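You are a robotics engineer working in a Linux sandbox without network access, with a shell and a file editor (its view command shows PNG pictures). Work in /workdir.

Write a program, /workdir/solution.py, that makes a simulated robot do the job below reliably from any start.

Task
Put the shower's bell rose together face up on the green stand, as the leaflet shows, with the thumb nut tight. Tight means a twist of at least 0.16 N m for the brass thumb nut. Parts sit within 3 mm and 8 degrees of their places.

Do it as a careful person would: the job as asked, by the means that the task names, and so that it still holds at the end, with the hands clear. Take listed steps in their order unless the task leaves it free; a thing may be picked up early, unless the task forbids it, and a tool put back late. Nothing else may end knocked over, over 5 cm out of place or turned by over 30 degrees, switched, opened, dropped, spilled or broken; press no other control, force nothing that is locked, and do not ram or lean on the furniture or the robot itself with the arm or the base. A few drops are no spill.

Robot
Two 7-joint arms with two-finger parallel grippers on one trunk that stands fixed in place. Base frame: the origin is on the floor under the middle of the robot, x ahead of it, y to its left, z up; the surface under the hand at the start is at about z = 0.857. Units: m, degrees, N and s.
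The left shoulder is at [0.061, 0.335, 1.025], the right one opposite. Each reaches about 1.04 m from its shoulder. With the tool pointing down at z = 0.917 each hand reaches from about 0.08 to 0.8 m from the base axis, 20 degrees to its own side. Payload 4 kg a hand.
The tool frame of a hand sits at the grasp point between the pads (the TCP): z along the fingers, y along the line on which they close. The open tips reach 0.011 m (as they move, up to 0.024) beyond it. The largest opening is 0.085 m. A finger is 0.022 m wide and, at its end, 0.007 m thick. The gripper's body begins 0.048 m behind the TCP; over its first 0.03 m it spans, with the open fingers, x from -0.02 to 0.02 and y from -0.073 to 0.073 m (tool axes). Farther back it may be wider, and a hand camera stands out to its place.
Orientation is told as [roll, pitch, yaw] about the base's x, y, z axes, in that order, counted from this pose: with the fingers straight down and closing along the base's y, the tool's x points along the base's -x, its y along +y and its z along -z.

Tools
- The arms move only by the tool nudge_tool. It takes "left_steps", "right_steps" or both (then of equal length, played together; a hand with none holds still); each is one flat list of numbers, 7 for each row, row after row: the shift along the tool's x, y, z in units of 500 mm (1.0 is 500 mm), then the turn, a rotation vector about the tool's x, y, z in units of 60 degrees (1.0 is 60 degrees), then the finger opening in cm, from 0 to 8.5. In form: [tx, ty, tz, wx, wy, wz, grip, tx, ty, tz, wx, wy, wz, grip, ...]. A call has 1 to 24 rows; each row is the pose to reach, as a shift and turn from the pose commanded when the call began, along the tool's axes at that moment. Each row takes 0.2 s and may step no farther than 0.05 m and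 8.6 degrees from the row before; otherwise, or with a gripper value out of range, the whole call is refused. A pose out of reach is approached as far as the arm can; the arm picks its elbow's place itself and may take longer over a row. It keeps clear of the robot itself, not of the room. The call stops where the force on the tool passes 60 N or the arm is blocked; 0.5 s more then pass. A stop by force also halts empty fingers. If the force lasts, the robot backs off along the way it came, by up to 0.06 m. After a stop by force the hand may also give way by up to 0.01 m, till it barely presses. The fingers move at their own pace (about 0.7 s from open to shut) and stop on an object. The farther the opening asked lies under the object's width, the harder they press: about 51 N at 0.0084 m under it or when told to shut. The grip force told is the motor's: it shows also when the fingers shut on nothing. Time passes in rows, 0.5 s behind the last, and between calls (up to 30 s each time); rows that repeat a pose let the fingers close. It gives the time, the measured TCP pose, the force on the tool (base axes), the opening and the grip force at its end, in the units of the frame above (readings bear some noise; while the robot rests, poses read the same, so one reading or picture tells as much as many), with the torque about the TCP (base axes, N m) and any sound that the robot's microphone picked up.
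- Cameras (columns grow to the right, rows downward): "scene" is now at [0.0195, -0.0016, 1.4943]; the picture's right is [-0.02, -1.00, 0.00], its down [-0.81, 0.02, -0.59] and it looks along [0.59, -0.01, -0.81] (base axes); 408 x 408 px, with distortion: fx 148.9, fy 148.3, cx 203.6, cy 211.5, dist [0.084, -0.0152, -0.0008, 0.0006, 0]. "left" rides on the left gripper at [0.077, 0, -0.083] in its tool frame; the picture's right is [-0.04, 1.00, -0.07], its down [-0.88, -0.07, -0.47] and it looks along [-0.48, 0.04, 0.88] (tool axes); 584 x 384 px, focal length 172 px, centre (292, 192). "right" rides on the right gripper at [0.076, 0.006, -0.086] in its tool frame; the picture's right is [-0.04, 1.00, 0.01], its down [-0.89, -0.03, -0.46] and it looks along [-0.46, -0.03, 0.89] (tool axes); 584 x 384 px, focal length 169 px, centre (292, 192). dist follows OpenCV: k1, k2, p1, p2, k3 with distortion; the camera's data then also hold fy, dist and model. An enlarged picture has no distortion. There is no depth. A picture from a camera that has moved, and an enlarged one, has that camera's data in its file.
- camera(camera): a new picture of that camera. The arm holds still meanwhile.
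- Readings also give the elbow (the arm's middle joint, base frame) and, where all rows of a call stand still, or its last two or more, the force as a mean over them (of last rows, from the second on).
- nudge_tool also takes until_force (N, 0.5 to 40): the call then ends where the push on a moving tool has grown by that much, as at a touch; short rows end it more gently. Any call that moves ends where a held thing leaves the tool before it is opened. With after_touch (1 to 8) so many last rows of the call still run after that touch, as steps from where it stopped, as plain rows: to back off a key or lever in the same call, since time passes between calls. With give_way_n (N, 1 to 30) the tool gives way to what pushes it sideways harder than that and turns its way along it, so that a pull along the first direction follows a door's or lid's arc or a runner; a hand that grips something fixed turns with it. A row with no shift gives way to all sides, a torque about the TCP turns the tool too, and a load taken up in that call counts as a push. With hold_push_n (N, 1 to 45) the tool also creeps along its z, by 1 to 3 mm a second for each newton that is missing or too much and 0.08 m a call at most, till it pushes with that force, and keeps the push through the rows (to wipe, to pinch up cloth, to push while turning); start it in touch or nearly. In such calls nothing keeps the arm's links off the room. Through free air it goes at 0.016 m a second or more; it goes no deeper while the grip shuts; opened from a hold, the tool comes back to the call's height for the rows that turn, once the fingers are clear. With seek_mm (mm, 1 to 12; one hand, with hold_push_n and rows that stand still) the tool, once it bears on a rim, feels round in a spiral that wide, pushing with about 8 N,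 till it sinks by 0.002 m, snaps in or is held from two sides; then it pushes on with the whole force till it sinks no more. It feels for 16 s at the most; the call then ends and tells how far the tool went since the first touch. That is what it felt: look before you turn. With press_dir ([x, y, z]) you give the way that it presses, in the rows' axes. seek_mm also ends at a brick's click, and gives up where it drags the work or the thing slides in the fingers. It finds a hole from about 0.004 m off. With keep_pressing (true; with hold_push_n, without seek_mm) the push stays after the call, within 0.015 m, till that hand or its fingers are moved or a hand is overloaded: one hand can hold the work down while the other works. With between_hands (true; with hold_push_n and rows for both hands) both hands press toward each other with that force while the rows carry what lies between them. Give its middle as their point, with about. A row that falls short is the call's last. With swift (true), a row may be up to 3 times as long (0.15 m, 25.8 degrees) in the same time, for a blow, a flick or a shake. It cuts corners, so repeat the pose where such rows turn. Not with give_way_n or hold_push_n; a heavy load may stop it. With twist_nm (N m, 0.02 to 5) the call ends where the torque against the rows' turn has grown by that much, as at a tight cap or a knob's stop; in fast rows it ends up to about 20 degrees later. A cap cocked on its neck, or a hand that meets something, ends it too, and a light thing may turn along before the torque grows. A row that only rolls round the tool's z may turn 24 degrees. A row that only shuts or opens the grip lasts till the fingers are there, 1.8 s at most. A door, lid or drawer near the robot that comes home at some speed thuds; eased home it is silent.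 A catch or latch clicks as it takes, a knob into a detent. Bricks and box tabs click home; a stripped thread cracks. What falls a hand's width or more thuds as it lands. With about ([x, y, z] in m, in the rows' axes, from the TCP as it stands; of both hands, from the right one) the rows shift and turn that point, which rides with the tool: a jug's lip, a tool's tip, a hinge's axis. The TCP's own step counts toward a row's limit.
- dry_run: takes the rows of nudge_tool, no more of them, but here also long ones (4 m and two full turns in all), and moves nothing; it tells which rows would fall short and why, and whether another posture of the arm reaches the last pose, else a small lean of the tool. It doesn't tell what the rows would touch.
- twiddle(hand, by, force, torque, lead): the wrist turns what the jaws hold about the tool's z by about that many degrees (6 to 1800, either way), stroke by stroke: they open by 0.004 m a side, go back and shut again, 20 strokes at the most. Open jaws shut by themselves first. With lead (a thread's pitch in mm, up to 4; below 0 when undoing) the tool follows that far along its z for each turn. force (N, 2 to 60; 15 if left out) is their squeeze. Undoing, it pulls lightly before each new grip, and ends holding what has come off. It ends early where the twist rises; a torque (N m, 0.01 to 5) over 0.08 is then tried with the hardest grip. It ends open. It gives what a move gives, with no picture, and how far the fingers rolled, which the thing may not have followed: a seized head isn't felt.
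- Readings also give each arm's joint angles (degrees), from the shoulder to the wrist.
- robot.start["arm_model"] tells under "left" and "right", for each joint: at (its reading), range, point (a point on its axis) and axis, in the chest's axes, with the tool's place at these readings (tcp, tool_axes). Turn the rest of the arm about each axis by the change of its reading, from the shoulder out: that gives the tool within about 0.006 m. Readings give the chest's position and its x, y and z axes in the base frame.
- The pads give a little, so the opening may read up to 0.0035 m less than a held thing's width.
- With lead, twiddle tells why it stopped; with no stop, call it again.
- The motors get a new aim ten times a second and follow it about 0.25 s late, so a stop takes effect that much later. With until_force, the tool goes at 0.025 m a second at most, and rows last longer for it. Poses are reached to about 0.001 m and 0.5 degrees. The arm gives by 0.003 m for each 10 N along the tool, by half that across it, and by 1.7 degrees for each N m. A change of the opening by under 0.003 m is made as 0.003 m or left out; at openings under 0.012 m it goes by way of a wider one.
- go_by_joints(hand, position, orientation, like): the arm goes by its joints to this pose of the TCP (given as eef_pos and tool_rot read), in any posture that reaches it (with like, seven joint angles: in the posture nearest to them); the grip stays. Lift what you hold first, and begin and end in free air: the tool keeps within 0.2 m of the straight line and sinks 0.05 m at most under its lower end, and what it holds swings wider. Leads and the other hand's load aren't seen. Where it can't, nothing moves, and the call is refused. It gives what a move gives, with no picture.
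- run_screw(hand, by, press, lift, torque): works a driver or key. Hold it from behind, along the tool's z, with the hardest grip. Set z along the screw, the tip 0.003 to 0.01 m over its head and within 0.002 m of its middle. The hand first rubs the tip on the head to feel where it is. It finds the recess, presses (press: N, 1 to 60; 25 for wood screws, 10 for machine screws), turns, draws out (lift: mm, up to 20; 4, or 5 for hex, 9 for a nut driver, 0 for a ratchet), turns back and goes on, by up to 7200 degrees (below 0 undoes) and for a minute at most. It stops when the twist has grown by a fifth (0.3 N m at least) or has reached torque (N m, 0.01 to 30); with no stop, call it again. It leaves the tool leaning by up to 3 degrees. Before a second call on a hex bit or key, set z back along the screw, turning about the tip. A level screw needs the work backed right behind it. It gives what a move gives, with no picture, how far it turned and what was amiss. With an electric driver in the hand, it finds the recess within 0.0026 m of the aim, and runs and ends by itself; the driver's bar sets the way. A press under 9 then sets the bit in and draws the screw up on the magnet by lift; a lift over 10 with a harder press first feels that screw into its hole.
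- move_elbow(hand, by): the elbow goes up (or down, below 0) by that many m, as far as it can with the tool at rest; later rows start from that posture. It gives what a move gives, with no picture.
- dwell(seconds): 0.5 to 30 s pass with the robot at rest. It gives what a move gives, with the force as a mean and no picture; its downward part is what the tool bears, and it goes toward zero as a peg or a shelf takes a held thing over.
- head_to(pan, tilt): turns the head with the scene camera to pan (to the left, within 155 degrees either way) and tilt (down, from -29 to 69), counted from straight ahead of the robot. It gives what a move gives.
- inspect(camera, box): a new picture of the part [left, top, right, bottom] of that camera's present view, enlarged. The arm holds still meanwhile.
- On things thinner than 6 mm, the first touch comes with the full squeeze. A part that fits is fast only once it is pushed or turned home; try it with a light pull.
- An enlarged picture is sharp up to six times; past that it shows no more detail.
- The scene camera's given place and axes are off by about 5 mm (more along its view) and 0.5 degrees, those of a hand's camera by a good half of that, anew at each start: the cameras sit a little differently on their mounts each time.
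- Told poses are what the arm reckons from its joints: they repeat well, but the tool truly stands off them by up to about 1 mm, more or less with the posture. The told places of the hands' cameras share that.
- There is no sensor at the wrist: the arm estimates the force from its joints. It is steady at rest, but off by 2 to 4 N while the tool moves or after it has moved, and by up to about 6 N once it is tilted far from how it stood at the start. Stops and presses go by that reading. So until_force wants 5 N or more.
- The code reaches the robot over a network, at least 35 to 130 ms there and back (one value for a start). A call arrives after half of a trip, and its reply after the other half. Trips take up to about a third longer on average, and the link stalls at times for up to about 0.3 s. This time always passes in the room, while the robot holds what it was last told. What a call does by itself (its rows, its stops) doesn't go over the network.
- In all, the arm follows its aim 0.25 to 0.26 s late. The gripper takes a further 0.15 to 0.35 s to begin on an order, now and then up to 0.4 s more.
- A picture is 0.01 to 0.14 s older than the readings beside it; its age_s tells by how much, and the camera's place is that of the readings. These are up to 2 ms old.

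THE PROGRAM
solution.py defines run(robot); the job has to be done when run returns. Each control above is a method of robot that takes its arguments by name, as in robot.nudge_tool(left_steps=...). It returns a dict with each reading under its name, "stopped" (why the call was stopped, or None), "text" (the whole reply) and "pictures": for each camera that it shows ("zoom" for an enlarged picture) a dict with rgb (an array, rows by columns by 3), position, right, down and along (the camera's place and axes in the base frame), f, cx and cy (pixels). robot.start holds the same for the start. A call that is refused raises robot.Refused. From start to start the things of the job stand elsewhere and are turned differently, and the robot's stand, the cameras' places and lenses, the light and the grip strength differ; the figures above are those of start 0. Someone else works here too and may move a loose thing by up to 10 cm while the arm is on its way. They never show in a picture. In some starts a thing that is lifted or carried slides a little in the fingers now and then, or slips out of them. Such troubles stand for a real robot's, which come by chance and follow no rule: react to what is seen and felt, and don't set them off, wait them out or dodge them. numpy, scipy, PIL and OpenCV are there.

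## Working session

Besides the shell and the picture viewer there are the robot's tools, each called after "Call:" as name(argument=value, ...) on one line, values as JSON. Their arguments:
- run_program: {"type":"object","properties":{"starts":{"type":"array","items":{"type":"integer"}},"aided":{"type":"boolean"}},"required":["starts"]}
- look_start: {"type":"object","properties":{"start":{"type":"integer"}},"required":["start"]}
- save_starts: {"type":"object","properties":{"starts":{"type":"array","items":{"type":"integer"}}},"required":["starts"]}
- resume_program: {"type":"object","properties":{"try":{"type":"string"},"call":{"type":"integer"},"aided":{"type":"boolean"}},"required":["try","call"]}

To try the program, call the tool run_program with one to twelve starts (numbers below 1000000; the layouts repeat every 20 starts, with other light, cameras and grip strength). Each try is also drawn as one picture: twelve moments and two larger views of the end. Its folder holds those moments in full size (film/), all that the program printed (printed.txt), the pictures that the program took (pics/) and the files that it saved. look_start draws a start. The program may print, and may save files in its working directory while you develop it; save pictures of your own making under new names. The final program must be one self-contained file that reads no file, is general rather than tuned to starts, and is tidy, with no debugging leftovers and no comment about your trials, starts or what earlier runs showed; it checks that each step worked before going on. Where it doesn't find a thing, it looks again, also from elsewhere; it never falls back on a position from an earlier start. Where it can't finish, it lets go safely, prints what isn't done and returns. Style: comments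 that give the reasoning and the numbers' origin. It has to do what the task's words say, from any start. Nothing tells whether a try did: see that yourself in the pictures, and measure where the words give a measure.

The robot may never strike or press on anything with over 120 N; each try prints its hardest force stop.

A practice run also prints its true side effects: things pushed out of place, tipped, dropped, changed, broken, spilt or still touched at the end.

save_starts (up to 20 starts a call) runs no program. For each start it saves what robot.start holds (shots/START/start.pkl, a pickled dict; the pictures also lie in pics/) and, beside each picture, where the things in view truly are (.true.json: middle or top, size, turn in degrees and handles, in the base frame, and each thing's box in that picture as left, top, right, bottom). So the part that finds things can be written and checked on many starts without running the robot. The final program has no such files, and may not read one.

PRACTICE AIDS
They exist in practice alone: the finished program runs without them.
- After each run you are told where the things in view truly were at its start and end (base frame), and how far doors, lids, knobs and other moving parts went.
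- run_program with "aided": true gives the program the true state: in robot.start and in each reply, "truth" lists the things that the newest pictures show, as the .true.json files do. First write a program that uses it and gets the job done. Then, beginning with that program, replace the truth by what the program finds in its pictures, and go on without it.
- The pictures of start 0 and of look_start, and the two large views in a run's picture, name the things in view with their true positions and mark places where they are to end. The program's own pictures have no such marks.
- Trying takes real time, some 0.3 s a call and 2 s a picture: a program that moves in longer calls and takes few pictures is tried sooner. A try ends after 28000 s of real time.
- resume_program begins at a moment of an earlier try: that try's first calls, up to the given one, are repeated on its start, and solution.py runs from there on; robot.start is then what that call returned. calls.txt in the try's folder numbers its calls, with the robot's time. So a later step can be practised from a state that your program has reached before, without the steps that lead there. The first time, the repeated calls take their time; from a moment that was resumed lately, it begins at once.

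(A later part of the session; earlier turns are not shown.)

```bash
cd /workdir; cat src/a_geom.py src/b_parts.py
```

```text
from collections import namedtuple

import cv2
import numpy as np
from scipy.ndimage import gaussian_filter1d
from scipy.optimize import least_squares
from scipy.spatial.transform import Rotation

MM = 0.001
UP = np.array([0.0, 0.0, 1.0])
UPRIGHT = np.zeros(3)


class Mishap(Exception):
    """A step went wrong and is worth trying again."""


class WorkMoved(Mishap):
    """The stand, with that thing on top, is not where it was."""

    def __init__(self, text, top):
        super().__init__(text)
        self.top = top


class GiveUp(Exception):
    """The job cannot be finished; the text says why."""


# ---------------------------------------------------------------- geometry

def turn(vector):
    return Rotation.from_rotvec(vector).as_matrix()


def attitude(yaw, lean=UPRIGHT):
    """The tool's axes (columns): fingers straight down, turned by yaw, then tipped by lean."""
    return turn(lean) @ turn(UP * np.radians(yaw)) @ np.diag([-1.0, 1.0, -1.0])


def unit(v):
    return v / np.linalg.norm(v, axis=-1, keepdims=True)


def heading(degrees):
    a = np.radians(degrees)
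    return np.stack([np.cos(a), np.sin(a), 0 * a], -1)


def swing(start, end):
    """The rotation vector of the shortest turn from one direction to another."""
    normal = np.cross(start, end)
    size = np.linalg.norm(normal)
    return normal * np.arctan2(size, start @ end) / max(size, 1e-9)


def angle_between(a, b):
    return float(np.degrees(np.linalg.norm(swing(a, b))))


def apart(a, b):
    """Distance in plan."""
    return float(np.hypot(*(a - b)[:2]))


def ramp(x, low, high):
    return np.clip((x - low) / (high - low), 0, 1)


# ---------------------------------------------------------------- the things

# Colours are judged by ratios of the channels, which survive changes of exposure; the ramps are
# wide because the colour cast varies. Each gives 0 (not that colour) to 1.
def green(r, g, b):
    return ramp(g / np.maximum(r, b), 1.0, 1.25)


def yellow(r, g, b):
    return ramp(r / b, 1.15, 1.7)


def brass(r, g, b):
    return np.maximum(yellow(r, g, b), ramp(b, 170, 210))           # it burns out where it mirrors a lamp


def neutral(r, g, b):
    return 1 - ramp(np.maximum(r / b, b / r), 1.3, 1.8)


def white(r, g, b):
    return neutral(r, g, b) * ramp(np.minimum(r, b), 40, 100)       # the hand's shadow dims it to 90


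def black(r, g, b):
    return neutral(r, g, b) * (1 - ramp(g, 80, 130))


def chrome(r, g, b):
    return np.ones_like(r)          # it mirrors any colour


# Every thing is known by its circular edges. Sizes are in mm, measured in enlarged pictures;
# heights count from the thing's foot.
#   sign: +1 brighter outside the edge, -1 brighter inside, 0 either (polished metal)
#   side: +1 only the half nearer the camera is sharp, -1 only the farther half, 0 all of it
Ring = namedtuple("Ring", "radius height sign side weight", defaults=(0, 1))
Band = namedtuple("Band", "inner outer height colour")
#   width: across the outside; seat: height of the foot over the bell's foot when assembled
Thing = namedtuple("Thing", "name width height rings band seat", defaults=(0,))

STAND = Thing("stand", 90, 0, [Ring(13, 0, 1), Ring(21, 0, -1)], Band(30, 42, -12, green), 11.5)
BELL = Thing("bell", 58.8, 60, [Ring(29.4, 60, 0, -1), Ring(27.6, 60, 0), Ring(24.2, 56, 1)],
             Band(8, 22, 56, brass))
LIMITER = Thing("flow limiter", 22, 10.2, [Ring(3.45, 10.2, 1), Ring(6.2, 10.2, -1), Ring(8.4, 10.2, 1)],
                Band(8.8, 10.4, 10.2, green), 28)
SCREEN = Thing("grit screen", 30, 9.4,
               [Ring(3.45, 9.4, 1), Ring(5.97, 9.4, -1), Ring(13.2, 9.4, 1), Ring(15, 9.4, -1)],
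               Band(13.5, 14.7, 9.4, yellow), 38)
DISC = Thing("spreader disc", 44, 9, [Ring(3.45, 15.1, 1), Ring(22, 9, -1)], Band(9, 13, 9, white), 47)
GASKET = Thing("gasket", 54, 7, [Ring(22.6, 7, -1, 1), Ring(27, 7, 1, -1), Ring(22.6, 7, 1, -1, 0.5), Ring(27, 7, -1, 1, 0.5)],
               Band(23.3, 26.3, 7, black), 56)
PLATE = Thing("nozzle plate", 58.8, 9.3, [Ring(8.8, 9.3, 0), Ring(26.8, 9.3, 0)], Band(11, 25, 9.3, neutral), 63)
NUT = Thing("thumb nut", 24, 15.6, [Ring(10.56, 15.6, 0)], Band(0, 9, 15.6, brass), 72)
PARTS = (BELL, LIMITER, SCREEN, DISC, GASKET, PLATE, NUT)       # in the leaflet's order

# A part that has fallen may show its plain underside, with the outline and the countersunk hole.
UNDERSIDES = {thing.name: thing._replace(rings=[Ring(thing.width / 2, 0, 0), Ring(3.45, 1, 1)],
                                         band=Band(5.5, thing.width / 2 - 2, 0, colour))
              for thing, colour in ((LIMITER, green), (SCREEN, yellow), (DISC, white), (PLATE, chrome), (NUT, brass))}
```

```bash
cd /workdir; cat src/c_vision.py
```

```text
# ---------------------------------------------------------------- seeing

# foot: middle of the underside; axis: the thing's own "up"; quality: share of its edges found
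Pose = namedtuple("Pose", "foot axis quality")
DARK = 12               # added to all grey levels, so that the grain of dark places does not count
LEAST_COLOUR = 0.4
LEAST_QUALITY = 0.45    # fingers, stud and rim hide up to half of a thing's edges
GOOD_QUALITY = 0.75
SURE_QUALITY = 0.85


def quality(pose):
    return pose.quality if pose else 0.0


class View:
    """One picture and its camera. error: the camera's shift and turn on its mount, in tool axes."""

    def __init__(self, picture, tool_axes, error):
        self.rgb = picture["rgb"].astype(np.float32)
        self.f = picture["f"]
        self.centre = np.array([picture["cx"], picture["cy"]]) - 0.5     # arrays count pixel middles
        self.tool_axes = tool_axes
        self.told_pos = np.array(picture["position"], float)
        told = np.stack([picture["right"], picture["down"], picture["along"]], 1)
        self.told_axes = Rotation.from_matrix(told).as_matrix()
        self.correct(error)

    def correct(self, error):
        self.pos = self.told_pos + self.tool_axes @ error[:3]
        self.axes = turn(self.tool_axes @ error[3:]) @ self.told_axes

    def project(self, points):
        d = (points - self.pos) @ self.axes
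        return d[..., :2] / np.maximum(d[..., 2:], 1e-3) * self.f + self.centre

    def grain(self, point):
        """The size of a pixel at that point."""
        return abs((point - self.pos) @ self.axes[:, 2]) / self.f

    def on_plane(self, pixels, point, normal=UP):
        rays = np.c_[(pixels - self.centre) / self.f, np.ones(len(pixels))] @ self.axes.T
        return self.pos + rays * ((point - self.pos) @ normal / (rays @ normal))[:, None]

    def sample(self, pixels):
        pixels = pixels.astype(np.float32)
        return cv2.remap(self.rgb, pixels[..., 0], pixels[..., 1], cv2.INTER_LINEAR, borderMode=cv2.BORDER_REPLICATE)

    def inside(self, pixels):
        return ((pixels > 2) & (pixels < np.array(self.rgb.shape[1::-1]) - 3)).all(-1)

    def plan(self, centre, cells, step):
        """The level plane through centre as seen from straight above, and where the picture covers it."""
        pixels = self.project(centre + grid(cells, step))
        return self.sample(pixels), self.inside(pixels)

    def edges(self, points, outward, along, reach, sign):
        """The strongest edge within reach of each expected edge point, to a fraction of a pixel."""
        at = self.project(points)
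        tangent = unit(self.project(points + along * 1e-4) - at)
        normal = tangent[:, ::-1] * [1, -1]
        scale = ((self.project(points + outward * 1e-4) - at) * normal).sum(1) / 1e-4
        normal *= np.sign(scale)[:, None]
        span = max(1.5, reach * np.abs(scale).mean())
        d = np.arange(-span - 3, span + 3.1, 0.25)
        lines = at[:, None] + normal[:, None] * d[:, None]
        profile = sum(self.sample(lines + k * tangent[:, None]) for k in (-1, 0, 1)) / 3
        slope = gaussian_filter1d(profile, 3, axis=1, order=1) * 4
        strength = np.linalg.norm(slope, axis=2) if sign == 0 else sign * slope.sum(2) / 3 ** 0.5
        best = np.where(np.abs(d) <= span, strength, -1).argmax(1).clip(1, len(d) - 2)
        before, peak, after = (strength[np.arange(len(at)), best + k] for k in (-1, 0, 1))
        shift = 0.5 * (before - after) / np.minimum(before - 2 * peak + after, -1e-6)
        grain = np.minimum(2.5, 0.22 * np.sqrt(profile.mean((1, 2)) + 4))        # it grows with the root of the light
        found = (peak > grain) & (peak >= before) & (peak >= after) & self.inside(at)
        return at + normal * (d[best] + 0.25 * shift.clip(-1, 1))[:, None], found


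def grid(cells, step):
    """A level square of points round the origin; x grows with the rows."""
    g = np.arange(-cells, cells + 1) * step
    return g[:, None, None] * [1, 0, 0] + g[:, None] * [0, 1, 0]


def across(axis):
    """Two unit vectors square to the axis and to each other."""
    return turn(swing(UP, axis)).T[:2]


def peaks(score, points, spacing, count):
    """The highest scores that lie at least spacing apart, as (score, point)."""
    found = []
    for _ in range(count):
        at = np.unravel_index(score.argmax(), score.shape)
        found.append((float(score[at]), points[at]))
        score = np.where(np.linalg.norm(points - points[at], axis=2) < spacing, -1, score)
    return found


def search(view, thing, foot, radius, axis=UP):
    """The likeliest places of the thing's foot, level with foot and within radius, as (score 0..1, place).

    The score is the share of its rings along which an edge runs the right way, whatever the
    contrast, times how well its band has the right colour.
    """
    top = foot + axis * thing.band.height * MM
    step = max(view.grain(top), thing.width * MM / 80, radius / 450)
    reach = int(radius / step) + 1
    pad = int(1.3 * max(thing.width / 2, thing.band.outer) * MM / step) + 4
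    # Each cell of the plan shows some point of the thing's face, which may be tilted.
    ray, cells = top - view.pos, grid(pad, step)
    on_face = cells - ray * (cells @ axis / (ray @ axis))[..., None]
    r = np.linalg.norm(on_face, axis=2)
    rx, ry = np.gradient(r)
    angle, per_cell = np.arctan2(ry, rx), np.hypot(rx, ry) + 1e-9
    facing = -on_face @ ray - r * r

    def total(image, kernel):
        return cv2.filter2D(image.astype(np.float32), -1, kernel.astype(np.float32))[pad:-pad, pad:-pad]

    def plan(height):
        rgb, seen = view.plan(foot + axis * height * MM, reach + pad, step)
        return rgb + DARK, seen

    score, sought = 0, 0
    for ring in thing.rings:
        circle = np.exp(-0.5 * ((r - ring.radius * MM) / per_cell) ** 2)
        arc = circle * (ring.side * facing >= 0) / circle.sum() * ring.weight
        sought += arc.sum()
        rgb, seen = plan(ring.height)
        du, dv = np.gradient(cv2.GaussianBlur(np.log(rgb), (0, 0), 0.8), axis=(0, 1))
        if ring.sign:
            du, dv = du.mean(2), dv.mean(2)
            size = (np.hypot(du, dv) + 0.03) * ring.sign
            first, second, turns = du / size, dv / size, 1
        else:                           # doubled angles make an edge and its opposite alike
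            size = (du * du + dv * dv).mean(2) + 0.03 ** 2
            first, second, turns = (du * du - dv * dv).mean(2) / size, 2 * (du * dv).mean(2) / size, 2
        score += total(first * seen, arc * np.cos(turns * angle)) + total(second * seen, arc * np.sin(turns * angle))
    rgb, seen = plan(thing.band.height)
    band = (r > thing.band.inner * MM - step / 2) & (r < thing.band.outer * MM + step / 2)
    score *= (0.3 + 0.7 * total(thing.band.colour(*rgb.transpose(2, 0, 1)) * seen, band / band.sum())) / sought
    shifts = grid(reach, step)
    score[np.linalg.norm(shifts, axis=2) > radius] = -1
    return peaks(score, foot + shifts, min(thing.width * MM / 2, radius / 4), 3)


def changes(before, after, middle, size):
    """The places, level with middle, where something of that size differs most between two like views."""
    step, cells = 1.5 * MM, 240
    (old, seen), (new, seen_again) = before.plan(middle, cells, step), after.plan(middle, cells, step)
    ratio = np.log((new + DARK) / (old + DARK))
    detail = cv2.GaussianBlur(ratio, (0, 0), 1.5) - cv2.GaussianBlur(ratio, (0, 0), 8)      # less grain and shadows
    score = cv2.GaussianBlur(ramp(np.linalg.norm(detail, axis=2), 0.1, 0.3) * (seen & seen_again), (0, 0), size / step / 3)
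    return [place for value, place in peaks(score, middle + grid(cells, step), size + 15 * MM, 10) if value > 0.15]


def fit(views, thing, foot, axis=UP, free="xyz"):
    """Fit the thing's rings to the pictures' edges; free names what may change (a, b: its tilt)."""
    x, first_axis, sideways = np.r_[foot / MM, 0, 0], axis, across(axis) / 20       # a tilt counts as mm at 20 mm radius
    chosen = ["xyzab".index(letter) for letter in free]
    grain = max(view.grain(foot) for view in views) / MM

    def pose(values):
        y = x.copy()
        y[chosen] = values
        return y[:3] * MM, unit(first_axis + y[3:] @ sideways)

    def misfit(values):
        foot, axis = pose(values)
        middles = [foot + axis * ring.height * MM for _, ring, _ in found]
        return np.concatenate([np.linalg.norm(view.on_plane(pixels, middle, axis) - middle, axis=1) / MM - ring.radius
                               for (view, ring, pixels), middle in zip(found, middles)])

    for reach in (1.2, 0.8, 0.4):
        foot, axis = pose(x[chosen])
        outward = heading(np.arange(0, 360, 4.0))[:, :2] @ across(axis)
        found, sought = [], 0
        for view in views:
            for ring in thing.rings:
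                points = foot + (axis * ring.height + outward * ring.radius) * MM
                sharp = ring.side * ((view.pos - points) * outward).sum(1) >= 0
                if sharp.any():
                    out = outward[sharp]
                    pixels, ok = view.edges(points[sharp], out, np.cross(axis, out), reach * MM, ring.sign)
                    found.append((view, ring, pixels[ok]))
                    sought += sharp.sum()
        if sum(len(pixels) for _, _, pixels in found) < 12:
            return Pose(foot, axis, 0.0)
        x[chosen] = least_squares(misfit, x[chosen], loss="cauchy", f_scale=reach / 4).x
    return Pose(*pose(x[chosen]), float((np.abs(misfit(x[chosen])) < max(0.2, 0.5 * grain)).sum() / sought))


def socket_misfit(view, edges, x):
    """How far (mm) edge points lie off the socket's two hexagons with middle x[:3] (mm) and turn x[3]."""
    centre, flats = x[:3] * MM, heading(x[3] + np.arange(0, 360, 60))
    return np.concatenate([((view.on_plane(pixels, centre) - centre) @ flats.T).max(1) / MM - width / 2
                           for width, pixels in edges])


def fit_socket(view, centre):
    """Fit the hexagonal top of the stand's socket. Gives its pose, its turn and its edge points."""
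    # The corners reach beyond 21.6 mm and the flats do not, so the brightness there tells the turn.
    angles = np.arange(0, 360, 3.0)
    brightness = view.sample(view.project(centre + heading(angles) * 21.6 * MM)[None])[0].sum(1)
    x = np.r_[centre / MM, np.degrees(np.angle(brightness @ np.exp(6j * np.radians(angles)))) / 6 + 30]
    spread = np.tile(np.linspace(-0.23, 0.23, 10), 6)[:, None]
    for reach in (2.5, 1.2, 0.5):
        outward = heading(x[3] + np.repeat(np.arange(0, 360, 60), 10))
        along, edges = np.cross(UP, outward), []
        for width, sign in ((24.66, 1), (40.23, -1)):       # across the flats, inside and outside
            pixels, ok = view.edges((x[:3] + (outward / 2 + along * spread) * width) * MM, outward, along, reach * MM, sign)
            edges.append((width, pixels[ok]))
        if sum(len(pixels) for _, pixels in edges) < 12:
            return Pose(centre, UP, 0.0), 0.0, edges
        x = least_squares(lambda y: socket_misfit(view, edges, y), x, loss="soft_l1", f_scale=0.2).x
    return Pose(x[:3] * MM, UP, float((np.abs(socket_misfit(view, edges, x)) < 0.25).sum() / 120)), x[3], edges


def colour_match(view, thing, pose):
    """The share of the thing's band that has the right colour."""
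    outward = heading(np.arange(0, 360, 6.0))[:, :2] @ across(pose.axis)
    radii = np.linspace(thing.band.inner, thing.band.outer, 4)[:, None, None]
    rgb = view.sample(view.project(pose.foot + (pose.axis * thing.band.height + radii * outward) * MM))
    return float(thing.band.colour(*(rgb.mean(0) + DARK).T).mean())


def track(view, thing, foot, radius, axis=UP, free="xyz"):
    """The pose of the thing's edges if the picture shows them within radius of foot, else None."""
    best = Pose(foot, axis, 0.0)
    for lift in (0, -4, 4) if "z" in free else (0,):        # a fit finds the height from about 2 mm off
        start = foot + UP * lift * MM
        for place in [start] + [place for score, place in search(view, thing, start, radius, axis) if score > 0.2]:
            pose = fit_socket(view, place)[0] if thing is STAND else fit([view], thing, place, axis, free)
            if pose.quality > SURE_QUALITY:
                return pose
            if pose.quality > best.quality:
                best = pose
    return best if best.quality > LEAST_QUALITY else None


def best_pose(views, thing, starts, radius, face=1):
    """The pose that agrees best with the thing's colour and with all views that show its face (-1: the
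    underside), tried from each start (foot, axis). None if none is good."""
    best = None
    for foot, axis in starts:
        facing = [view for view in views if face * unit(view.pos - foot - axis * thing.band.height * MM) @ axis > 0.3]
        for view in facing:
            pose = track(view, thing, foot, radius, axis, "xyzab")
            pose = pose and fit(facing, thing, pose.foot, pose.axis, "xyzab")
            if quality(pose) > max(LEAST_QUALITY, quality(best)) and colour_match(view, thing, pose) > LEAST_COLOUR:
                best = pose
        if quality(best) > GOOD_QUALITY:
            break
    return best


def recognise(views, thing, ground, radius):
    """The pose of a thing that lies near that point on either face, leaning by up to 30 degrees, or None."""
    if thing is STAND:
        return track(views[0], thing, ground, radius)
    axes = unit(UP + np.r_[[UPRIGHT], heading(np.arange(0, 360, 60)) * 0.17, heading(np.arange(0, 360, 45)) * 0.4])
    pose = best_pose(views, thing, [(ground, axis) for axis in axes], radius)
    if quality(pose) < GOOD_QUALITY and thing.name in UNDERSIDES:
        starts = [(ground + axis * thing.height * MM, -axis) for axis in axes]
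        overturned = best_pose(views, UNDERSIDES[thing.name], starts, radius, -1)
        if quality(overturned) > max(GOOD_QUALITY, quality(pose) + 0.15):      # its few edges are on the top too
            return overturned
    return pose


def recognise_on_side(views, thing, ground, radius):
    """The pose of a thing that lies on its side near that point, or None."""
    # The bell rests on its rim and its narrow foot, and so looks up by 12 degrees on level ground.
    slopes = np.tan(np.radians((12, -3, 27) if thing is BELL else (0,)))
    axes = [unit(heading(angle) + UP * slope) for slope in slopes for angle in range(0, 360, 12)]
    tops = [ground + (axis * [1, 1, 0] * thing.height / 3 + UP * thing.width / 2) * MM for axis in axes]
    return best_pose(views, thing, [(top - axis * thing.height * MM, axis) for top, axis in zip(tops, axes)], radius)


def fit_camera(views, near):
    """Find how the camera really sits on the hand from views of the socket from opposite sides and
    two heights. A shift along the fingers does not show that way and is left at zero."""
    sightings = [fit_socket(view, search(view, STAND, near, 15 * MM)[0][1]) for view in views]

    def misfit(x):
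        for view in views:
            view.correct(np.insert(x[4:], 2, 0) * MM)
        return np.concatenate([socket_misfit(view, edges, x) for view, (_, _, edges) in zip(views, sightings)])

    x = least_squares(misfit, np.r_[near / MM, sightings[0][1], np.zeros(5)], loss="soft_l1", f_scale=0.2).x
    return Pose(x[:3] * MM, UP, float((np.abs(misfit(x)) < 0.5).sum() / 120 / len(views))), np.insert(x[4:], 2, 0) * MM


def free_ground(view, thing, foot, holder):
    """A function that tells how far points are from anything that stands on the ground round the thing."""
    step, cells = 0.5 * MM, 160
    rgb, seen = view.plan(foot, cells, step)

    def distance(point):
        return np.linalg.norm((foot + grid(cells, step) - point)[..., :2], axis=2)

    top = view.on_plane(view.project(foot + UP * thing.height * MM)[None], foot)[0]
    own = np.minimum(distance(foot), distance(top)) < (thing.width / 2 * 1.08 + 1.5) * MM
    # Shadows change the brightness but hardly the hue, so the ground is told by its hue.
    shade = np.log(cv2.GaussianBlur(rgb, (0, 0), 1.2) + 6)
    hue = shade - shade.mean(2, keepdims=True)
    ground = np.median(hue[seen & ~own & (distance(foot) < (thing.width / 2 + 12) * MM)], axis=0)
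    other = (np.linalg.norm(hue - ground, axis=2) > 0.2) & seen & ~own
    other = cv2.morphologyEx(other.astype(np.uint8), cv2.MORPH_OPEN, np.ones((3, 3), np.uint8))
    room = cv2.distanceTransform(1 - other, cv2.DIST_L2, 5) * step
    # The board's lip and the bell's holder have the board's own hue. The lip runs 5 mm wide along
    # the table, which is the one patch larger than any part.
    _, labels, stats, _ = cv2.connectedComponentsWithStats(other)
    wide = np.isin(labels, 1 + np.flatnonzero(stats[1:, 2:4].max(1) * step > 0.11))
    room = np.minimum(room, cv2.distanceTransform(1 - wide.astype(np.uint8), cv2.DIST_L2, 5) * step - 5 * MM)
    room = np.minimum(room, distance(holder) - 21 * MM)
    return lambda points: room[tuple(np.rint((points - foot)[:, :2] / step + cells).astype(int).T)]
```

```bash
cd /workdir; cat src/d_hand.py; cat src/z_dev.py src/x_drop.py mkres.py t1.py dv.py
```

```text
# ---------------------------------------------------------------- moving

WIDE = 0.085            # the largest opening


def finger_reach(gap):
    """How far the fingertips stand beyond the TCP at that opening (they swing on links)."""
    return np.interp(gap / MM, [12, 30, 44, 58, 65, 85], [24.3, 23.7, 21.9, 19.5, 17.8, 11]) * MM


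def tip_drop(axes, gap):
    """How far the lowest corner of the fingertips (22 by 7 mm each) lies under the TCP."""
    return np.abs(axes[2]) @ [11 * MM, gap / 2 + 7 * MM, finger_reach(gap)]


class Hand:
    """One arm. A pose is a position, a yaw that counts whole turns, and a lean (rotation vector)."""

    def __init__(self, robot, side):
        self.robot, self.side = robot, side
        model = robot.start["arm_model"][side]
        self.shoulder = np.array(robot.start["chest position"]) + model["point"][1]
        self.sense = np.sign(model["axis"][0][2])       # the two arms' roll joints count opposite ways
        self.yaw = 0.0
        self.read(robot.start)
        self.adopt()
        self.opening = min(self.gap, WIDE)
        self.error = np.zeros(6)
        self.lens = robot.start["pictures"][side]
        self.mount = self.axes.T @ (self.lens["position"] - self.pos)
        self.mount_axes = self.axes.T @ np.stack([self.lens[key] for key in ("right", "down", "along")], 1)

    def read(self, reply):
        self.pos = np.array(reply[self.side + "_eef_pos"])
        self.axes = Rotation.from_euler("xyz", reply[self.side + "_tool_rot"], degrees=True).as_matrix() @ attitude(0)
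        self.gap = reply[self.side + "_finger_gap"]
        self.joints = np.array(reply[self.side + "_joint angles"])
        self.lean = swing(-UP, self.axes[:, 2])
        level = turn(-self.lean) @ self.axes
        self.yaw += (np.degrees(np.arctan2(-level[0, 1], level[1, 1])) - self.yaw + 180) % 360 - 180
        return reply

    def adopt(self):
        """Take the measured pose as the commanded one, as the robot does after a stop."""
        self.aim = np.r_[self.pos, self.yaw, self.lean]

    def move(self, pos=None, yaw=None, lean=None, opening=None, pace=0.04, rest=1, **options):
        """Go there in a straight line, pace metres a row. False if the move was cut short."""
        goal = self.aim.copy()
        for part, value in ((slice(0, 3), pos), (3, yaw), (slice(4, 7), lean)):
            if value is not None:
                goal[part] = value
        if opening is not None:
            self.opening = min(opening, WIDE)
        change = goal - self.aim
        angle = abs(change[3]) + np.degrees(np.linalg.norm(change[4:]))
        count = max(1, int(np.ceil(max(np.linalg.norm(change[:3]) / pace, angle / 8))))
        path = [self.aim + change * k / count for k in range(1, count + 1)] + [goal] * rest
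        while path:
            batch, path = path[:22], path[22:]          # 22 rows of 8 degrees stay under half a turn
            axes = attitude(self.aim[3], self.aim[4:])
            rows = [np.r_[axes.T @ (pose[:3] - self.aim[:3]) / 0.5,
                          Rotation.from_matrix(axes.T @ attitude(pose[3], pose[4:])).as_rotvec(degrees=True) / 60,
                          self.opening * 100] for pose in batch]
            self.yaw = (self.aim[3] + batch[-1][3]) / 2
            reply = self.read(self.robot.nudge_tool(**{self.side + "_steps": np.concatenate(rows).tolist()}, **options))
            self.aim = batch[-1]
            if reply["stopped"] or "out of reach" in reply["text"]:
                self.adopt()
                if "left the tool" in reply["text"]:
                    raise Mishap("it slipped out of the fingers")
                return False
        return True

    def move_exactly(self, pos, yaw=None, lean=None):
        """The motors take their aim in steps of 1 mm and 0.5 degrees: get onto the nearest one."""
        arrived = self.move(pos, yaw, lean, pace=0.02)
        goal = self.aim.copy()
        for _ in range(4):
            miss = goal - np.r_[self.pos, self.yaw, self.lean]
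            miss *= np.abs(miss) > [0.55 * MM, 0.55 * MM, 0.9 * MM, 0.6, 0.006, 0.006, 0.006]
            if not (arrived and miss.any()):
                break
            self.aim = goal - miss
            arrived = self.move(goal[:3], goal[3], goal[4:])
        return arrived

    def lower(self, height, force=6, pace=2 * MM):
        """Go down to that height of the TCP unless something is in the way; the distance left."""
        for _ in range(3):      # the force is only estimated, so a stop counts once it repeats
            before = self.pos[2]
            self.move(np.r_[self.aim[:2], height], pace=pace, rest=0, until_force=force)
            if self.pos[2] < height + MM or self.pos[2] > before - 0.7 * MM:
                break
        return self.pos[2] - height

    def rise(self, height):
        if self.pos[2] < height - 2 * MM:
            self.move(np.r_[self.aim[:2], height], lean=self.stretch(np.r_[self.aim[:2], height]), pace=0.02, rest=0)

    def bearing(self, pos):
        return np.degrees(np.arctan2(*(pos - self.shoulder)[1::-1]))

    def outward(self, pos, degrees):
        """The lean that points the fingers away from the shoulder by that angle."""
        return np.cross(heading(self.bearing(pos)), UP) * np.radians(degrees)

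    def stretch(self, pos):
        """The least lean with which the arm reaches pos: the wrist lies 0.31 m behind the TCP, and
        upper arm and forearm span 0.735 m when quite straight."""
        for degrees in range(0, 41, 2):
            lean = self.outward(pos, degrees)
            if np.linalg.norm(pos + turn(lean) @ UP * 0.31 - self.shoulder) < 0.722:
                break
        return lean

    def take_posture(self, pos, yaw):
        """Go to pos with the elbow up and the wrist unwound, where no joint is near its end."""
        bearing = self.bearing(pos)
        try:
            self.read(self.robot.go_by_joints(
                hand=self.side, position=pos.tolist(), orientation=[0, 0, (yaw + 180) % 360 - 180],
                like=[bearing * self.sense, 10, 0, 85, 0, 85, ((yaw - bearing) % 360 - 180) * self.sense]))
        except self.robot.Refused:
            self.move(pos, yaw, UPRIGHT)
        self.yaw += 360 * round((yaw - self.yaw) / 360)
        self.adopt()

    def twiddle(self, by, torque):
        """Turn a nut on its 1 mm thread and let go of it. True if the twist rose to that torque."""
        self.yaw -= by / 2
        reply = self.read(self.robot.twiddle(hand=self.side, by=by, torque=torque, lead=float(np.sign(by))))
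        self.adopt()
        self.opening = self.gap
        return "torque asked for" in (reply["stopped"] or "")

    def look(self, point, size):
        """An enlarged picture that takes in a ball of that diameter round the point."""
        d = (point - self.pos - self.axes @ self.mount) @ self.axes @ self.mount_axes
        depth = max(d[2], 0.02)
        rows, columns = self.lens["rgb"].shape[:2]
        # Past six times an enlargement shows no more.
        half = np.array([columns, rows]) / 2 * np.clip(size * self.lens["f"] * np.linalg.norm(d) / depth ** 2 / rows, 1 / 6, 1)
        middle = np.clip(d[:2] / depth * self.lens["f"] + [self.lens["cx"], self.lens["cy"]], half, [columns, rows] - half)
        reply = self.robot.inspect(camera=self.side, box=np.r_[middle - half, middle + half].tolist())
        return View(reply["pictures"]["zoom"], self.axes, self.error)


# ---- development wrapper: log and save
import pickle, traceback, builtins
np.set_printoptions(precision=4, suppress=True, linewidth=200)
_LOG = []; _D = []; _C = []; _S = dict(truth={}, t=0, n=0, tag='', first={}, ev=[])
def print(*a, **k):
    _LOG.append('%6.1f #%d ' % (_S['t'], _S['n']) + ' '.join(str(x) for x in a))
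def _short(x):
    if isinstance(x, Thing): return x.name
    if isinstance(x, Pose): return 'Pose(%s ax%s q%.2f)' % ((x.foot / MM).round(1), np.degrees(x.axis[:2]).round(1), x.quality)
    if isinstance(x, np.ndarray): return str((x / MM).round(1)) if x.size < 8 else 'arr'
    if isinstance(x, View): return 'v%d' % x.idx
    if isinstance(x, (list, tuple)): return '[' + ','.join(_short(y) for y in x[:2]) + ']'
    if isinstance(x, float): return '%.3f' % x
    return str(x)[:30]
class _Robot:
    def __init__(s, r): s.r = r; s.start = r.start; s.Refused = r.Refused
    def __getattr__(s, name):
        def call(**kw):
            r = getattr(s.r, name)(**kw); _S['n'] += 1; _S['t'] = r.get('t', _S['t'])
            _C.append((_S['n'], name, _S['t'], _S['tag'], r.get('right_eef_pos'), r.get('right_tool_rot'), r.get('right_finger_gap'), r.get('right_force'), r.get('right_torque'), r.get('right_joint angles'), r.get('stopped'), r.get('left_eef_pos'), r.get('left_force'), r.get('left_joint angles'), r.get('fingers rolled')))
            if name == 'inspect':
                _S['last'] = r
                for t in r.get('truth', []):
                    if 'foot_top_z' in t and any(t['name'].endswith(T) for T in ('stand','bell','limiter','screen','disc','gasket','plate','nut','board')):
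                        _S['truth'][t['name']] = t
            elif r.get('stopped') or 'out of reach' in r['text'] or 'sound' in r['text']:
                extra = [l for l in r['text'].split('\n') if not l.startswith(('stops so far', 'fingers rolled', 'strokes', 't:', 'left_', 'right_', 'chest', 'head pan', 'right joints', 'left joints'))]
                if 'as much as was asked' not in str(r.get('stopped')) or len(extra) > 1: print('!!', name, r.get('fingers rolled', ''), extra, r.get('right_eef_pos'))
            return r
        return call
_look = Hand.look
def look(self, point, size):
    v = _look(self, point, size); v.idx = len(_D); r = _S['last']
    _D.append(dict(pic=r['pictures']['zoom'], p=self.pos.copy(), R=self.axes.copy(), err=self.error.copy(), truth=r.get('truth'), point=point, size=size, tag=_S['tag'], gap=self.gap, n=_S['n']))
    return v
Hand.look = look
def _true(thing):
    for t in _S['last'].get('truth') or []:
        if t['name'].endswith(thing.name.replace('stud', 'bell')) and 'foot_top_z' in t:
            return 'TRUE %s z%s yaw%d tilt%d' % ([round(c * 1000) for c in t['centre'][:2]], [round(c * 1000) for c in t['foot_top_z']], t['yaw'], t['tilt'])
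    return ''
def _wrap(owner, name, enter=False):
    f = owner[name] if isinstance(owner, dict) else getattr(owner, name)
    def g(*a, **k):
        args = [x for x in a if not isinstance(x, (Job, Hand))]; th = next((x for x in a if isinstance(x, Thing)), None)
        old = _S['tag']
        if enter: _S['tag'] = old + '/' + name + (':' + th.name.split()[-1] if th else ''); print('>>', _S['tag'], 'joints', a[0].hand.joints.round(0))
        try: r = f(*a, **k)
        finally: _S['tag'] = old
        if _S.get('quiet'): pass
        elif name == 'search': print('      search', _short(args[0]), th.name, 'r', round(args[3] / MM), [(round(s, 2), _short(p)) for s, p in r[:2]])
        elif name == 'track': print('      rec', _short(args[0]), th.name.split()[-1], _short(r), _true(th))
        else: print('<<', name, th.name if th else '', _short(r), 'gap %.1f' % (a[0].hand.gap / MM) if isinstance(a[0], Job) else '', _short(a[0].held) if name == 'measure_held' else '', 'foot %.1f' % ((a[0].held_foot() - a[0].base)[2] / MM) if name == 'thread_on' else '')
        return r
    if isinstance(owner, dict): owner[name] = g
    else: setattr(owner, name, g)
_rl = recognise
def recognise(view, thing, *a):
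    _S['quiet'] = True
    try: r = _rl(view, thing, *a)
    finally: _S['quiet'] = False
    print('      rec', _short(view[-1]), thing.name.split()[-1], _short(r), _true(thing), 'seated %s' % ((r.foot - _S['job'].seat(thing)) / MM).round(1) if r and 'settle' in _S['tag'] else ''); return r
_init = Job.__init__
def _i(self, robot): _S['job'] = self; _init(self, robot)
Job.__init__ = _i
for _n in ('search', 'track', 'fit_camera'): _wrap(globals(), _n)
for _n in ('find', 'pick', 'measure_held', 'carry', 'put', 'settle', 'tighten', 'run_down', 'restart_nut', 'hold_stand', 'pry_off_gasket', 'choose_grasp', 'calibrate', 'note_places', 'let_go', 'centre_gasket', 'insert_bell', 'thread_on'):
    if hasattr(Job, _n): _wrap(Job, _n, True)
_run = run
def run(robot):
    try: _run(_Robot(robot))
    except BaseException: print(traceback.format_exc())
    open('log.txt', 'w').write('\n'.join(_LOG) + '\n')
    for d in _D: d['pic'] = dict(d['pic'], rgb=cv2.imencode('.png', d['pic']['rgb'])[1])
    pickle.dump(_D, open('D.pkl', 'wb')); pickle.dump(_C, open('C.pkl', 'wb'))
    builtins.print('\n'.join(l[:160] for l in _LOG if ' The ' in l or 'Not done' in l or 'Done' in l).replace(': all seven parts were seen in their seats, and the thumb nut is tight', '')[-500:], _LOG[-1][-300:] if 'Traceback' in _LOG[-1] else '')

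# ---- practice only: lose parts on the way, to exercise the recovery
_carry = Job.carry
def _dropping(self, over):
    thing = PARTS[len(self.stack) - 1]
    rng = _S.setdefault('rng', np.random.default_rng(int(self.hand.lens['f'] * 1000)))
    if thing.name not in _S['first'] and thing is not BELL:
        _S['first'][thing.name] = 1
        if rng.random() < 0.6:
            hand, foot = self.hand, self.held_foot()
            near = self.base + (foot - self.base) * min(1, 0.06 / max(apart(foot, self.base), MM))
            k = rng.uniform(0.1, 1)
            hand.move(*self.present(foot + k * (np.r_[near[:2], over] - foot), hand.aim[3]), pace=0.03, rest=0)
            hand.move(hand.aim[:3] + unit(self.base - foot) * [1, 1, 0] * 0.012, opening=hand.gap + 8 * MM, pace=0.004, rest=0)
            hand.move(opening=0)
            raise Mishap('TEST DROP k=%.2f' % k)
    return _carry(self, over)
Job.carry = _dropping
# usage: mkres.py RUN hookfile nstack -> builds a solution.py that restores the Job's state and runs hook(job)
import sys,re,subprocess
from dv import *
run,hook,n=sys.argv[1],sys.argv[2],int(sys.argv[3])
D=load(run); err=D[-1]['err']
log=open(glob.glob(f'runs/{run}*/log.txt')[0]).read()
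top=np.array([float(x) for x in re.search(r'fit_camera\s+\[Pose\(\[([^\]]*)\]',log).group(1).split()])*MM
base=top-UP*(err[2]+11.5*MM)
T=next(d['truth'] for d in D if 'note_places' in d['tag'])
places={p.name:tr(T,p.name).tolist() for p in PARTS}
open('src/x_res.py','w').write(open(hook).read()+f'''
def _run(robot):
    st = dict(robot.start); st['pictures'] = {{s: robot.camera(camera=s)['pictures'][s] for s in ('left', 'right')}}
    st['arm_model'] = dict(left=dict(point=[0, [0.0609, 0.3353, 0]], axis=[[0, 0, -1]]), right=dict(point=[0, [0.0627, -0.3346, 0]], axis=[[0, 0, 1]]))
    robot.start = st
    job = Job(robot); job.hand.error = np.array({err.tolist()}); job.base = np.array({base.tolist()}); job.table = job.seat(STAND)[2] - SOCKET_TOP
    job.places = {{k: np.array(v) for k, v in {places}.items()}}; job.holder = job.places['bell']; job.stack += PARTS[:{n}]
    hook(job)
''')
subprocess.run(['./build.sh','src/x_res.py'])
from dv import *
def sh(p): return None if p is None else ((p.foot/MM).round(1),p.axis.round(2),round(p.quality,2))
for run,ii,T,foot in (('033_start65',[55,56],GASKET,[342,-99,872]),('033_start61',[46,48],SCREEN,[382,-32,872]),('033_start62',[47,49],DISC,[499,-114,872]),('033_start62',[47],DISC,[499,-114,872]),('032_start58',[59,61],PLATE,[463.8,-74.3,869.2]),('033_start65',[40],DISC,[342,-275,875]),('033_start63',[54],GASKET,[456,-82,857]),('033_start60',[24],LIMITER,[437,-97,864])):
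    D=load(run); t=time.time(); p=recognise([V(D[i]) for i in ii],T,np.array(foot)*MM,15*MM); print(run,T.name,sh(p),round(time.time()-t,1))
D=load('034_start72')
for i,d in enumerate(D):
    if 'put:bell/measure' in d['tag'] or 'put:gasket/measure' in d['tag']:
        T=BELL if 'bell' in d['tag'] else GASKET; print(i,sh(track(V(d),T,d['point']-UP*T.height*MM,10*MM,UP,'xyzab')),tr(d['truth'],T.name))
import pickle,glob,sys,cv2,time,numpy as np
for f in ('a_geom','b_parts','c_vision'): exec(open(f'src/{f}.py').read())
np.set_printoptions(precision=4,suppress=True,linewidth=160)
def V(d,err=np.zeros(6)): return View(d['pic'],d['R'],d.get('err',err))
def save(name,ims,cols,scale=1):
    h=max(i.shape[0] for i in ims); w=max(i.shape[1] for i in ims); rows=-(-len(ims)//cols)
    M=np.zeros((rows*h,cols*w,3),np.uint8)
    for k,i in enumerate(ims):
        i=np.clip(i,0,255).astype(np.uint8); i=i if i.ndim==3 else np.dstack([i]*3)
        M[k//cols*h:k//cols*h+i.shape[0],k%cols*w:k%cols*w+i.shape[1]]=i
    if scale!=1: M=cv2.resize(M,None,fx=scale,fy=scale,interpolation=cv2.INTER_AREA if scale<1 else cv2.INTER_LINEAR)
    cv2.imwrite(name,M[...,::-1])
def tr(T,n):
    t=next((t for t in T if t['name'].endswith(n)),None)
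    return None if t is None else np.r_[t['centre'][:2],t['foot_top_z'][0]]+(UP*0.032 if n=='stand' else 0)
ALL=[STAND,BELL,LIMITER,SCREEN,DISC,GASKET,PLATE,NUT]
def load(run):
    D=pickle.load(open(glob.glob(f'runs/{run}*/D.pkl')[0],'rb'))
    for d in D:
        if d['pic']['rgb'].ndim<3: d['pic']['rgb']=cv2.imdecode(d['pic']['rgb'],1)
    return D
def crop(d,k=1.0,gamma=1.0,size=384,rings=None):
    v=V(d); im=255*(v.rgb/255)**gamma; c=v.project(np.array(d['point'])); h=min(192,d['size']/v.grain(np.array(d['point']))/2*k)
    s=size/2/h; M=np.array([[s,0,size/2-s*c[0]],[0,s,size/2-s*c[1]]]); im=cv2.warpAffine(im,M,(size,size),flags=cv2.INTER_CUBIC)
    for (T,foot,axis) in rings or []:
        for r in T.rings:
            out=heading(np.arange(0,360,10.))[:,:2]@np.array(across(axis))
            for p in v.project(foot+(axis*r.height+out*r.radius)*MM): cv2.circle(im,tuple(np.rint(M@np.r_[p,1]).astype(int).tolist()),1,(255,0,0),-1)
    return im
def show(run,idx,cols=4,**k):
    D=load(run); save('pics/m.png',[crop(D[i],**k) for i in idx],cols)
```

```bash
cd /workdir; sed -n 1,260p src/e_job.py
```

```text
# ---------------------------------------------------------------- the job

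TABLE = 0.86            # m; only for the first look, then a touch on the stand gives the real height
# Over the table:
BOARD = 6 * MM          # the face of the parts board
STAND_FACE = 20 * MM
SOCKET_TOP = 32 * MM
CRUISE = 140 * MM       # the TCP; the fingertips then pass 15 mm over the stud of the mounted bell
SURVEY = 310 * MM       # the TCP; the fingertips then pass over the leaflet, which is 270 mm tall
# Over the bell's foot:
RIM = 60 * MM
STUD = 80 * MM

WORK_YAW = -90          # the hand's camera is then on the side away from the leaflet
WALL_RADIUS = 23.5 * MM     # from the gasket's middle to the TCP when it is held by its wall
NUT_GRIP = 6 * MM       # the fingertips over the nut's foot, so that they miss the plate's nubs
TORQUE = 0.25           # N m; half as much again as the 0.16 asked for, since it is only estimated


class Job:
    def __init__(self, robot):
        self.hand, self.helper = Hand(robot, "right"), Hand(robot, "left")
        self.table = TABLE
        self.base = None        # the floor of the socket, where the bell's foot goes
        self.stack = [STAND]    # what is put together so far
        self.tight = False
        self.places = {}        # name -> where a loose part's foot is thought to be
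        self.homes = {}         # name -> the place and yaw of its first grasp: there it can be put down
        self.holder = None      # where the bell stood on the board
        self.held = None        # the pose of the part in the fingers, in tool axes
        self.way_back = []      # the left hand's poses on its way to the stand

    # ---- finding

    def seat(self, thing):
        return self.base + UP * thing.seat * MM

    def cruise_to(self, pos, yaw=WORK_YAW, opening=None):
        hand, pos = self.hand, np.r_[pos[:2], self.table + CRUISE]
        hand.rise(pos[2])
        if hand.pos[2] > pos[2] + 0.05:     # from high up, over the place first and only then down
            hand.move(np.r_[pos[:2], hand.aim[2]], yaw, hand.stretch(np.r_[pos[:2], hand.aim[2]]), rest=0)
        hand.move(pos, yaw, hand.stretch(pos), opening, rest=2)

    def look_at(self, thing, foot, margin=15 * MM, axis=UP):
        return self.hand.look(foot + axis * thing.height * MM, thing.width * MM + 2 * margin)

    def spot(self, thing, place):
        """The thing's pose if it shows near that place from where the hand is, else None."""
        return recognise([self.look_at(thing, place)], thing, place, 15 * MM)

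    def examine(self, thing, place):
        """As spot, but from close by and from two sides, which makes height and tilt sure."""
        views = []
        for offset in ([-45, 45, 0], [0, 0, 0]):
            self.cruise_to(place + attitude(WORK_YAW) @ offset * MM, opening=WIDE)
            views.append(self.look_at(thing, place))
        return recognise(views, thing, place, 15 * MM)

    def guesses(self, thing, expected):
        """Places worth going to: the expected one, then what wider views from several sides show."""
        hand, levels = self.hand, [expected[2]]
        if thing not in self.stack:     # a part that fell may lie on the board or table, the stand or the bell
            levels = [self.table + BOARD / 2, self.table + STAND_FACE, self.seat(thing)[2] + 2 * MM]

        def scan(middle, radius):
            view, height = hand.look(np.r_[middle[:2], levels[0]], 2 * radius), hand.aim[2]
            hits = [hit for z in levels for hit in search(view, thing, np.r_[middle[:2], z], radius)]
            for _, place in sorted(hits, key=lambda hit: -hit[0])[:5]:
                pose = self.spot(thing, place)
                if pose:        # the leaflet shows the same shapes, but not to a camera straight above
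                    hand.rise(height)
                    over = np.r_[(pose.foot - hand.axes[:, 0] * 60 * MM)[:2], height]
                    hand.move(over, lean=hand.stretch(over), rest=2)
                    pose = self.spot(thing, pose.foot)
                if pose:
                    yield pose.foot

        if self.base is not None:
            yield expected
            self.cruise_to(expected - attitude(WORK_YAW)[:, 0] * 60 * MM)
            yield from scan(expected, 0.14)         # things are moved by 0.1 m at most
        for x, y, yaw in ((0.4, -0.08, -20), (0.33, 0.05, -170), (0.36, -0.25, -170), (0.36, -0.25, -20)):
            hand.rise(self.table + SURVEY)
            hand.move(np.array([x, y, self.table + SURVEY]), yaw, UPRIGHT, WIDE, rest=2)
            yield from scan(hand.pos + hand.axes[:, 0] * 0.03, 0.45)

    def find(self, thing, expected):
        for place in self.guesses(thing, expected):
            pose = self.examine(thing, place)
            if pose:
                return pose
        raise GiveUp(f"I cannot find the {thing.name} lying right side up")

    def get_ready(self):
        """Park the left hand out of the way and bring both arms into a known posture."""
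        for hand, pos, yaw in ((self.helper, [0.36, 0.4, 1.19], 60), (self.hand, [0.4, -0.08, 1.19], -20)):
            hand.move(np.r_[hand.pos[:2], max(hand.pos[2], TABLE + SURVEY)])
            hand.move(pos)
            hand.take_posture(np.array(pos), yaw)

    def calibrate(self):
        """Measure the stand's place, and on it how the hand's camera really sits."""
        hand = self.hand
        for _ in range(4):
            top, views = self.find(STAND, UP * (TABLE + SOCKET_TOP)).foot, []
            for yaw, back, height in ((-110, 0, 0.15), (-40, 0.04, 0.15), (-40, 0.04, 0.075), (-40, -0.01, 0.075),
                                      (-220, 0.04, 0.075), (-220, -0.01, 0.075), (-220, 0.04, 0.15)):
                hand.move(top + UP * height - attitude(yaw)[:, 0] * back, yaw, rest=3)
                views.append(hand.look(top, 0.07))
            pose, error = fit_camera(views, top)
            if pose.quality < 0.7:
                continue
            # The fingertips, 27 mm apart, both land on the socket's top: that gives the camera's
            # shift along the fingers, which is allowed 14 mm either way.
            touch = pose.foot + UP * finger_reach(27 * MM)
            hand.move(touch + UP * 30 * MM, WORK_YAW, opening=27 * MM)
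            hand.move_exactly(touch + UP * 14 * MM)
            touched = hand.lower(touch[2] - 14 * MM, pace=MM) > 1.5 * MM
            error[2] = touch[2] - hand.pos[2]
            top, hand.error = pose.foot - UP * error[2], error
            self.cruise_to(top - attitude(WORK_YAW)[:, 0] * 37 * MM, opening=WIDE)
            again = self.spot(STAND, top)
            if touched and again and apart(again.foot, top) < 2 * MM:
                self.base, self.table = top - UP * STAND.seat * MM, top[2] - SOCKET_TOP
                return
            hand.error = np.zeros(6)
        raise GiveUp("I cannot measure the stand")

    def note_places(self):
        """One wide picture tells where to begin looking for each part. The board lies left of the stand."""
        self.hand.move(np.array([0.4, -0.02, self.table + 0.3]), -20, opening=WIDE, rest=2)
        view = self.hand.look(np.array([0.38, 0, self.table]), 0.42)
        middle = np.r_[self.base[:2] + [0, 0.25], self.table + BOARD]
        self.places = {thing.name: search(view, thing, middle, 0.24)[0][1] for thing in PARTS}

    # ---- taking up and letting go

    def choose_grasp(self, thing, foot, axis, opening, lean, shunned):
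        """The yaw and the TCP's offset that leave the fingers most room, away from the shunned yaws."""
        hand = self.hand
        room = (lambda points: 1.0) if thing is BELL else free_ground(hand.look(foot, 0.16), thing, foot, self.holder)
        beside_bell = BELL in self.stack and foot[2] < self.base[2] + RIM - 15 * MM
        options = []
        for yaw in np.arange(-330, -25, 5) + 5 * round(hand.bearing(foot) / 5):        # the wrist's range
            x, y = attitude(yaw).T[:2]
            for sides in ([-1], [1]) if thing is GASKET else ([-1, 1],):
                shift = sides[0] * WALL_RADIUS if thing is GASKET else 0
                # A finger is 22 mm wide, and 11 mm thick at the height of the parts' tops.
                outward = np.linspace(thing.width / 2 * MM + 3 * MM, abs(shift) + opening / 2 + 11 * MM, 7)
                clear = min(9 * MM, np.min(room(np.array([foot + x * a + y * b * side for side in sides for b in outward
                                                          for a in np.linspace(-11, 11, 7) * MM]))))
                if beside_bell:     # the knuckles and the camera, as discs of 22 mm radius, must miss the bell too
                    bulges = [y * b for b in np.linspace(-45, 45, 7)] + [x * 77 + y * b for b in (-25, 0, 25)]
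                    clear = min([clear] + [apart(foot + y * shift + b * MM, self.base) - 52 * MM for b in bulges])
                # Both fingers should meet the thing at the same height, though it or the hand leans.
                uneven = tip_drop(attitude(yaw, lean), opening) - finger_reach(opening) + abs(y @ axis) * opening / 2
                tried = sum(abs((yaw - other + 90) % 180 - 90) < 25 for other in shunned)
                options.append(((clear - 2 * uneven) / MM - 5 * tried - abs(yaw - WORK_YAW) / 100, yaw, unit(y - axis * (y @ axis)) * shift))
        return max(options, key=lambda option: option[0])[1:]

    def pick(self, thing, foot, axis, shunned):
        """Take the thing up and measure how it lies in the fingers."""
        hand = self.hand
        if self.holder is None:
            self.holder = foot
        # The soft gasket is taken by its wall, so that it stays round; its curve adds 2 mm to the wall's 4.4.
        width = (6.4 if thing is GASKET else thing.width) * MM
        opening = width + (11 if thing in (BELL, GASKET) else 8) * MM
        # The fingertips' height over the foot: flat parts are taken low and the bell by its rim. The
        # gasket stands out under them, so that it is inside the bell's rim before it is let go.
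        tips = {BELL.name: 48 * MM, GASKET.name: 3 * MM, NUT.name: NUT_GRIP}.get(thing.name, 1.5 * MM)
        lean = hand.stretch(foot + heading(hand.bearing(foot)) * (thing is GASKET) * WALL_RADIUS + UP * (tips + 65 * MM))
        yaw, shift = self.choose_grasp(thing, foot, axis, opening, lean, shunned)
        axes = attitude(yaw, lean)
        offset = shift + axis * tips + np.r_[-axes[:2, 2] * finger_reach(width), tip_drop(axes, width)]

        self.cruise_to(foot + offset, yaw, opening)
        hand.lower((foot + offset)[2] + 40 * MM, force=12, pace=5 * MM)
        pose = track(self.look_at(thing, foot, axis=axis), thing, foot, 5 * MM, axis, "xyzab")
        if not pose:
            raise Mishap("it is no longer where it was")
        grip = pose.foot + offset
        hand.move_exactly(grip + UP * (thing.height * MM - tips + 9 * MM), lean=lean)
        shunned.append(yaw)     # should this grasp fail, the next one is from another side
        if hand.lower(grip[2]) > 2.5 * MM:
            raise Mishap("something is in the fingers' way")
        hand.move(opening=0, rest=2)
        if abs(hand.gap - width) > 3.5 * MM:
            hand.move(opening=max(opening, hand.gap + 6 * MM), rest=2)
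            raise Mishap("the fingers did not close on it")
        self.homes.setdefault(thing.name, (pose.foot, yaw))
        self.held = Pose(hand.axes.T @ (pose.foot - hand.pos), hand.axes.T @ axis, 1.0)
        hand.move(hand.aim[:3] + UP * 25 * MM, pace=0.01)
        self.measure_held(thing)

    def measure_held(self, thing):
        """See how the thing lies in the fingers now. True if it has stayed as it was."""
        hand, before = self.hand, self.held
        if hand.gap < 2 * MM:
            raise Mishap("it slipped out of the fingers")
        foot, axis = self.held_foot(), hand.axes @ before.axis
        view = self.look_at(thing, foot, 10 * MM, axis)
        pose = track(view, thing, foot, 10 * MM, axis, "xyzab")
        if not pose:
            raise Mishap("it lies badly in the fingers")
        if angle_between(pose.axis, axis) < 2:      # within the fit's scatter: keep the tilt, for a surer place
            pose = fit([view], thing, pose.foot, axis)
        self.held = Pose(hand.axes.T @ (pose.foot - hand.pos), hand.axes.T @ pose.axis, pose.quality)
        return np.linalg.norm(self.held.foot - before.foot) < 0.6 * MM and angle_between(pose.axis, axis) < 2

    def held_foot(self):
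        return self.hand.pos + self.hand.axes @ self.held.foot

    def present(self, foot, yaw=WORK_YAW):
        """The hand's position, yaw and lean that hold the thing upright with its foot there."""
        lean = swing(attitude(yaw) @ self.held.axis, UP)
        return foot - attitude(yaw, lean) @ self.held.foot, yaw, lean

    def release(self, thing):
        hand = self.hand
        hand.move(opening=hand.gap + (12 if thing is BELL else 5.5) * MM, rest=3)
        hand.move(hand.aim[:3] + UP * 14 * MM, pace=2.5 * MM)
        if thing is GASKET:     # a corner of the inner finger can lodge in the rubber and lift it again
            foot = self.held_foot()
            pose = track(self.look_at(thing, foot), thing, foot, 10 * MM, free="xyzab")
            if pose and pose.foot[2] > foot[2] - 7 * MM:
                hand.move(opening=0, rest=2)
                raise Mishap("it clings to a finger")
        self.held = None

    def pry_off_gasket(self):
        """Open and tip the hand towards the ring's far side: the ground under it levers it off the finger."""
        hand, foot = self.hand, self.held_foot()
        tips = hand.pos + hand.axes[:, 2] * finger_reach(0)
        lean = np.cross(UP, unit((foot - tips) * [1, 1, 0])) * np.radians(15)
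        axes = attitude(hand.aim[3], lean)
        hand.move(opening=16 * MM, rest=3)
        hand.move(np.r_[(tips - axes[:, 2] * finger_reach(0))[:2], foot[2] + 2 * MM + tip_drop(axes, hand.gap)],
                  lean=lean, rest=2)
        self.held = None
        hand.move(hand.aim[:3] + UP * 20 * MM, pace=5 * MM, rest=0)

    def let_go(self, thing):
        """Empty the hand: a part that is still held goes back to its place on the board."""
        hand = self.hand
        try:
            if self.held and hand.move(rest=3) and hand.gap > 2 * MM:
                home, yaw = self.homes[thing.name]
                if apart(self.held_foot(), home) > 20 * MM:
                    hand.move(hand.aim[:3] + UP * max(0, self.base[2] + STUD + 20 * MM - self.held_foot()[2]), pace=0.01)
                    hand.move(np.r_[(hand.aim[:2] + home[:2]) / 2, hand.aim[2]], pace=0.03, rest=0)
                hand.move(*self.present(home + UP * 25 * MM, yaw), pace=0.02)
                hand.lower(hand.pos[2] - 25 * MM)
                self.places[thing.name] = home
                self.pry_off_gasket() if thing is GASKET else self.release(thing)
        except Mishap:
            pass
```

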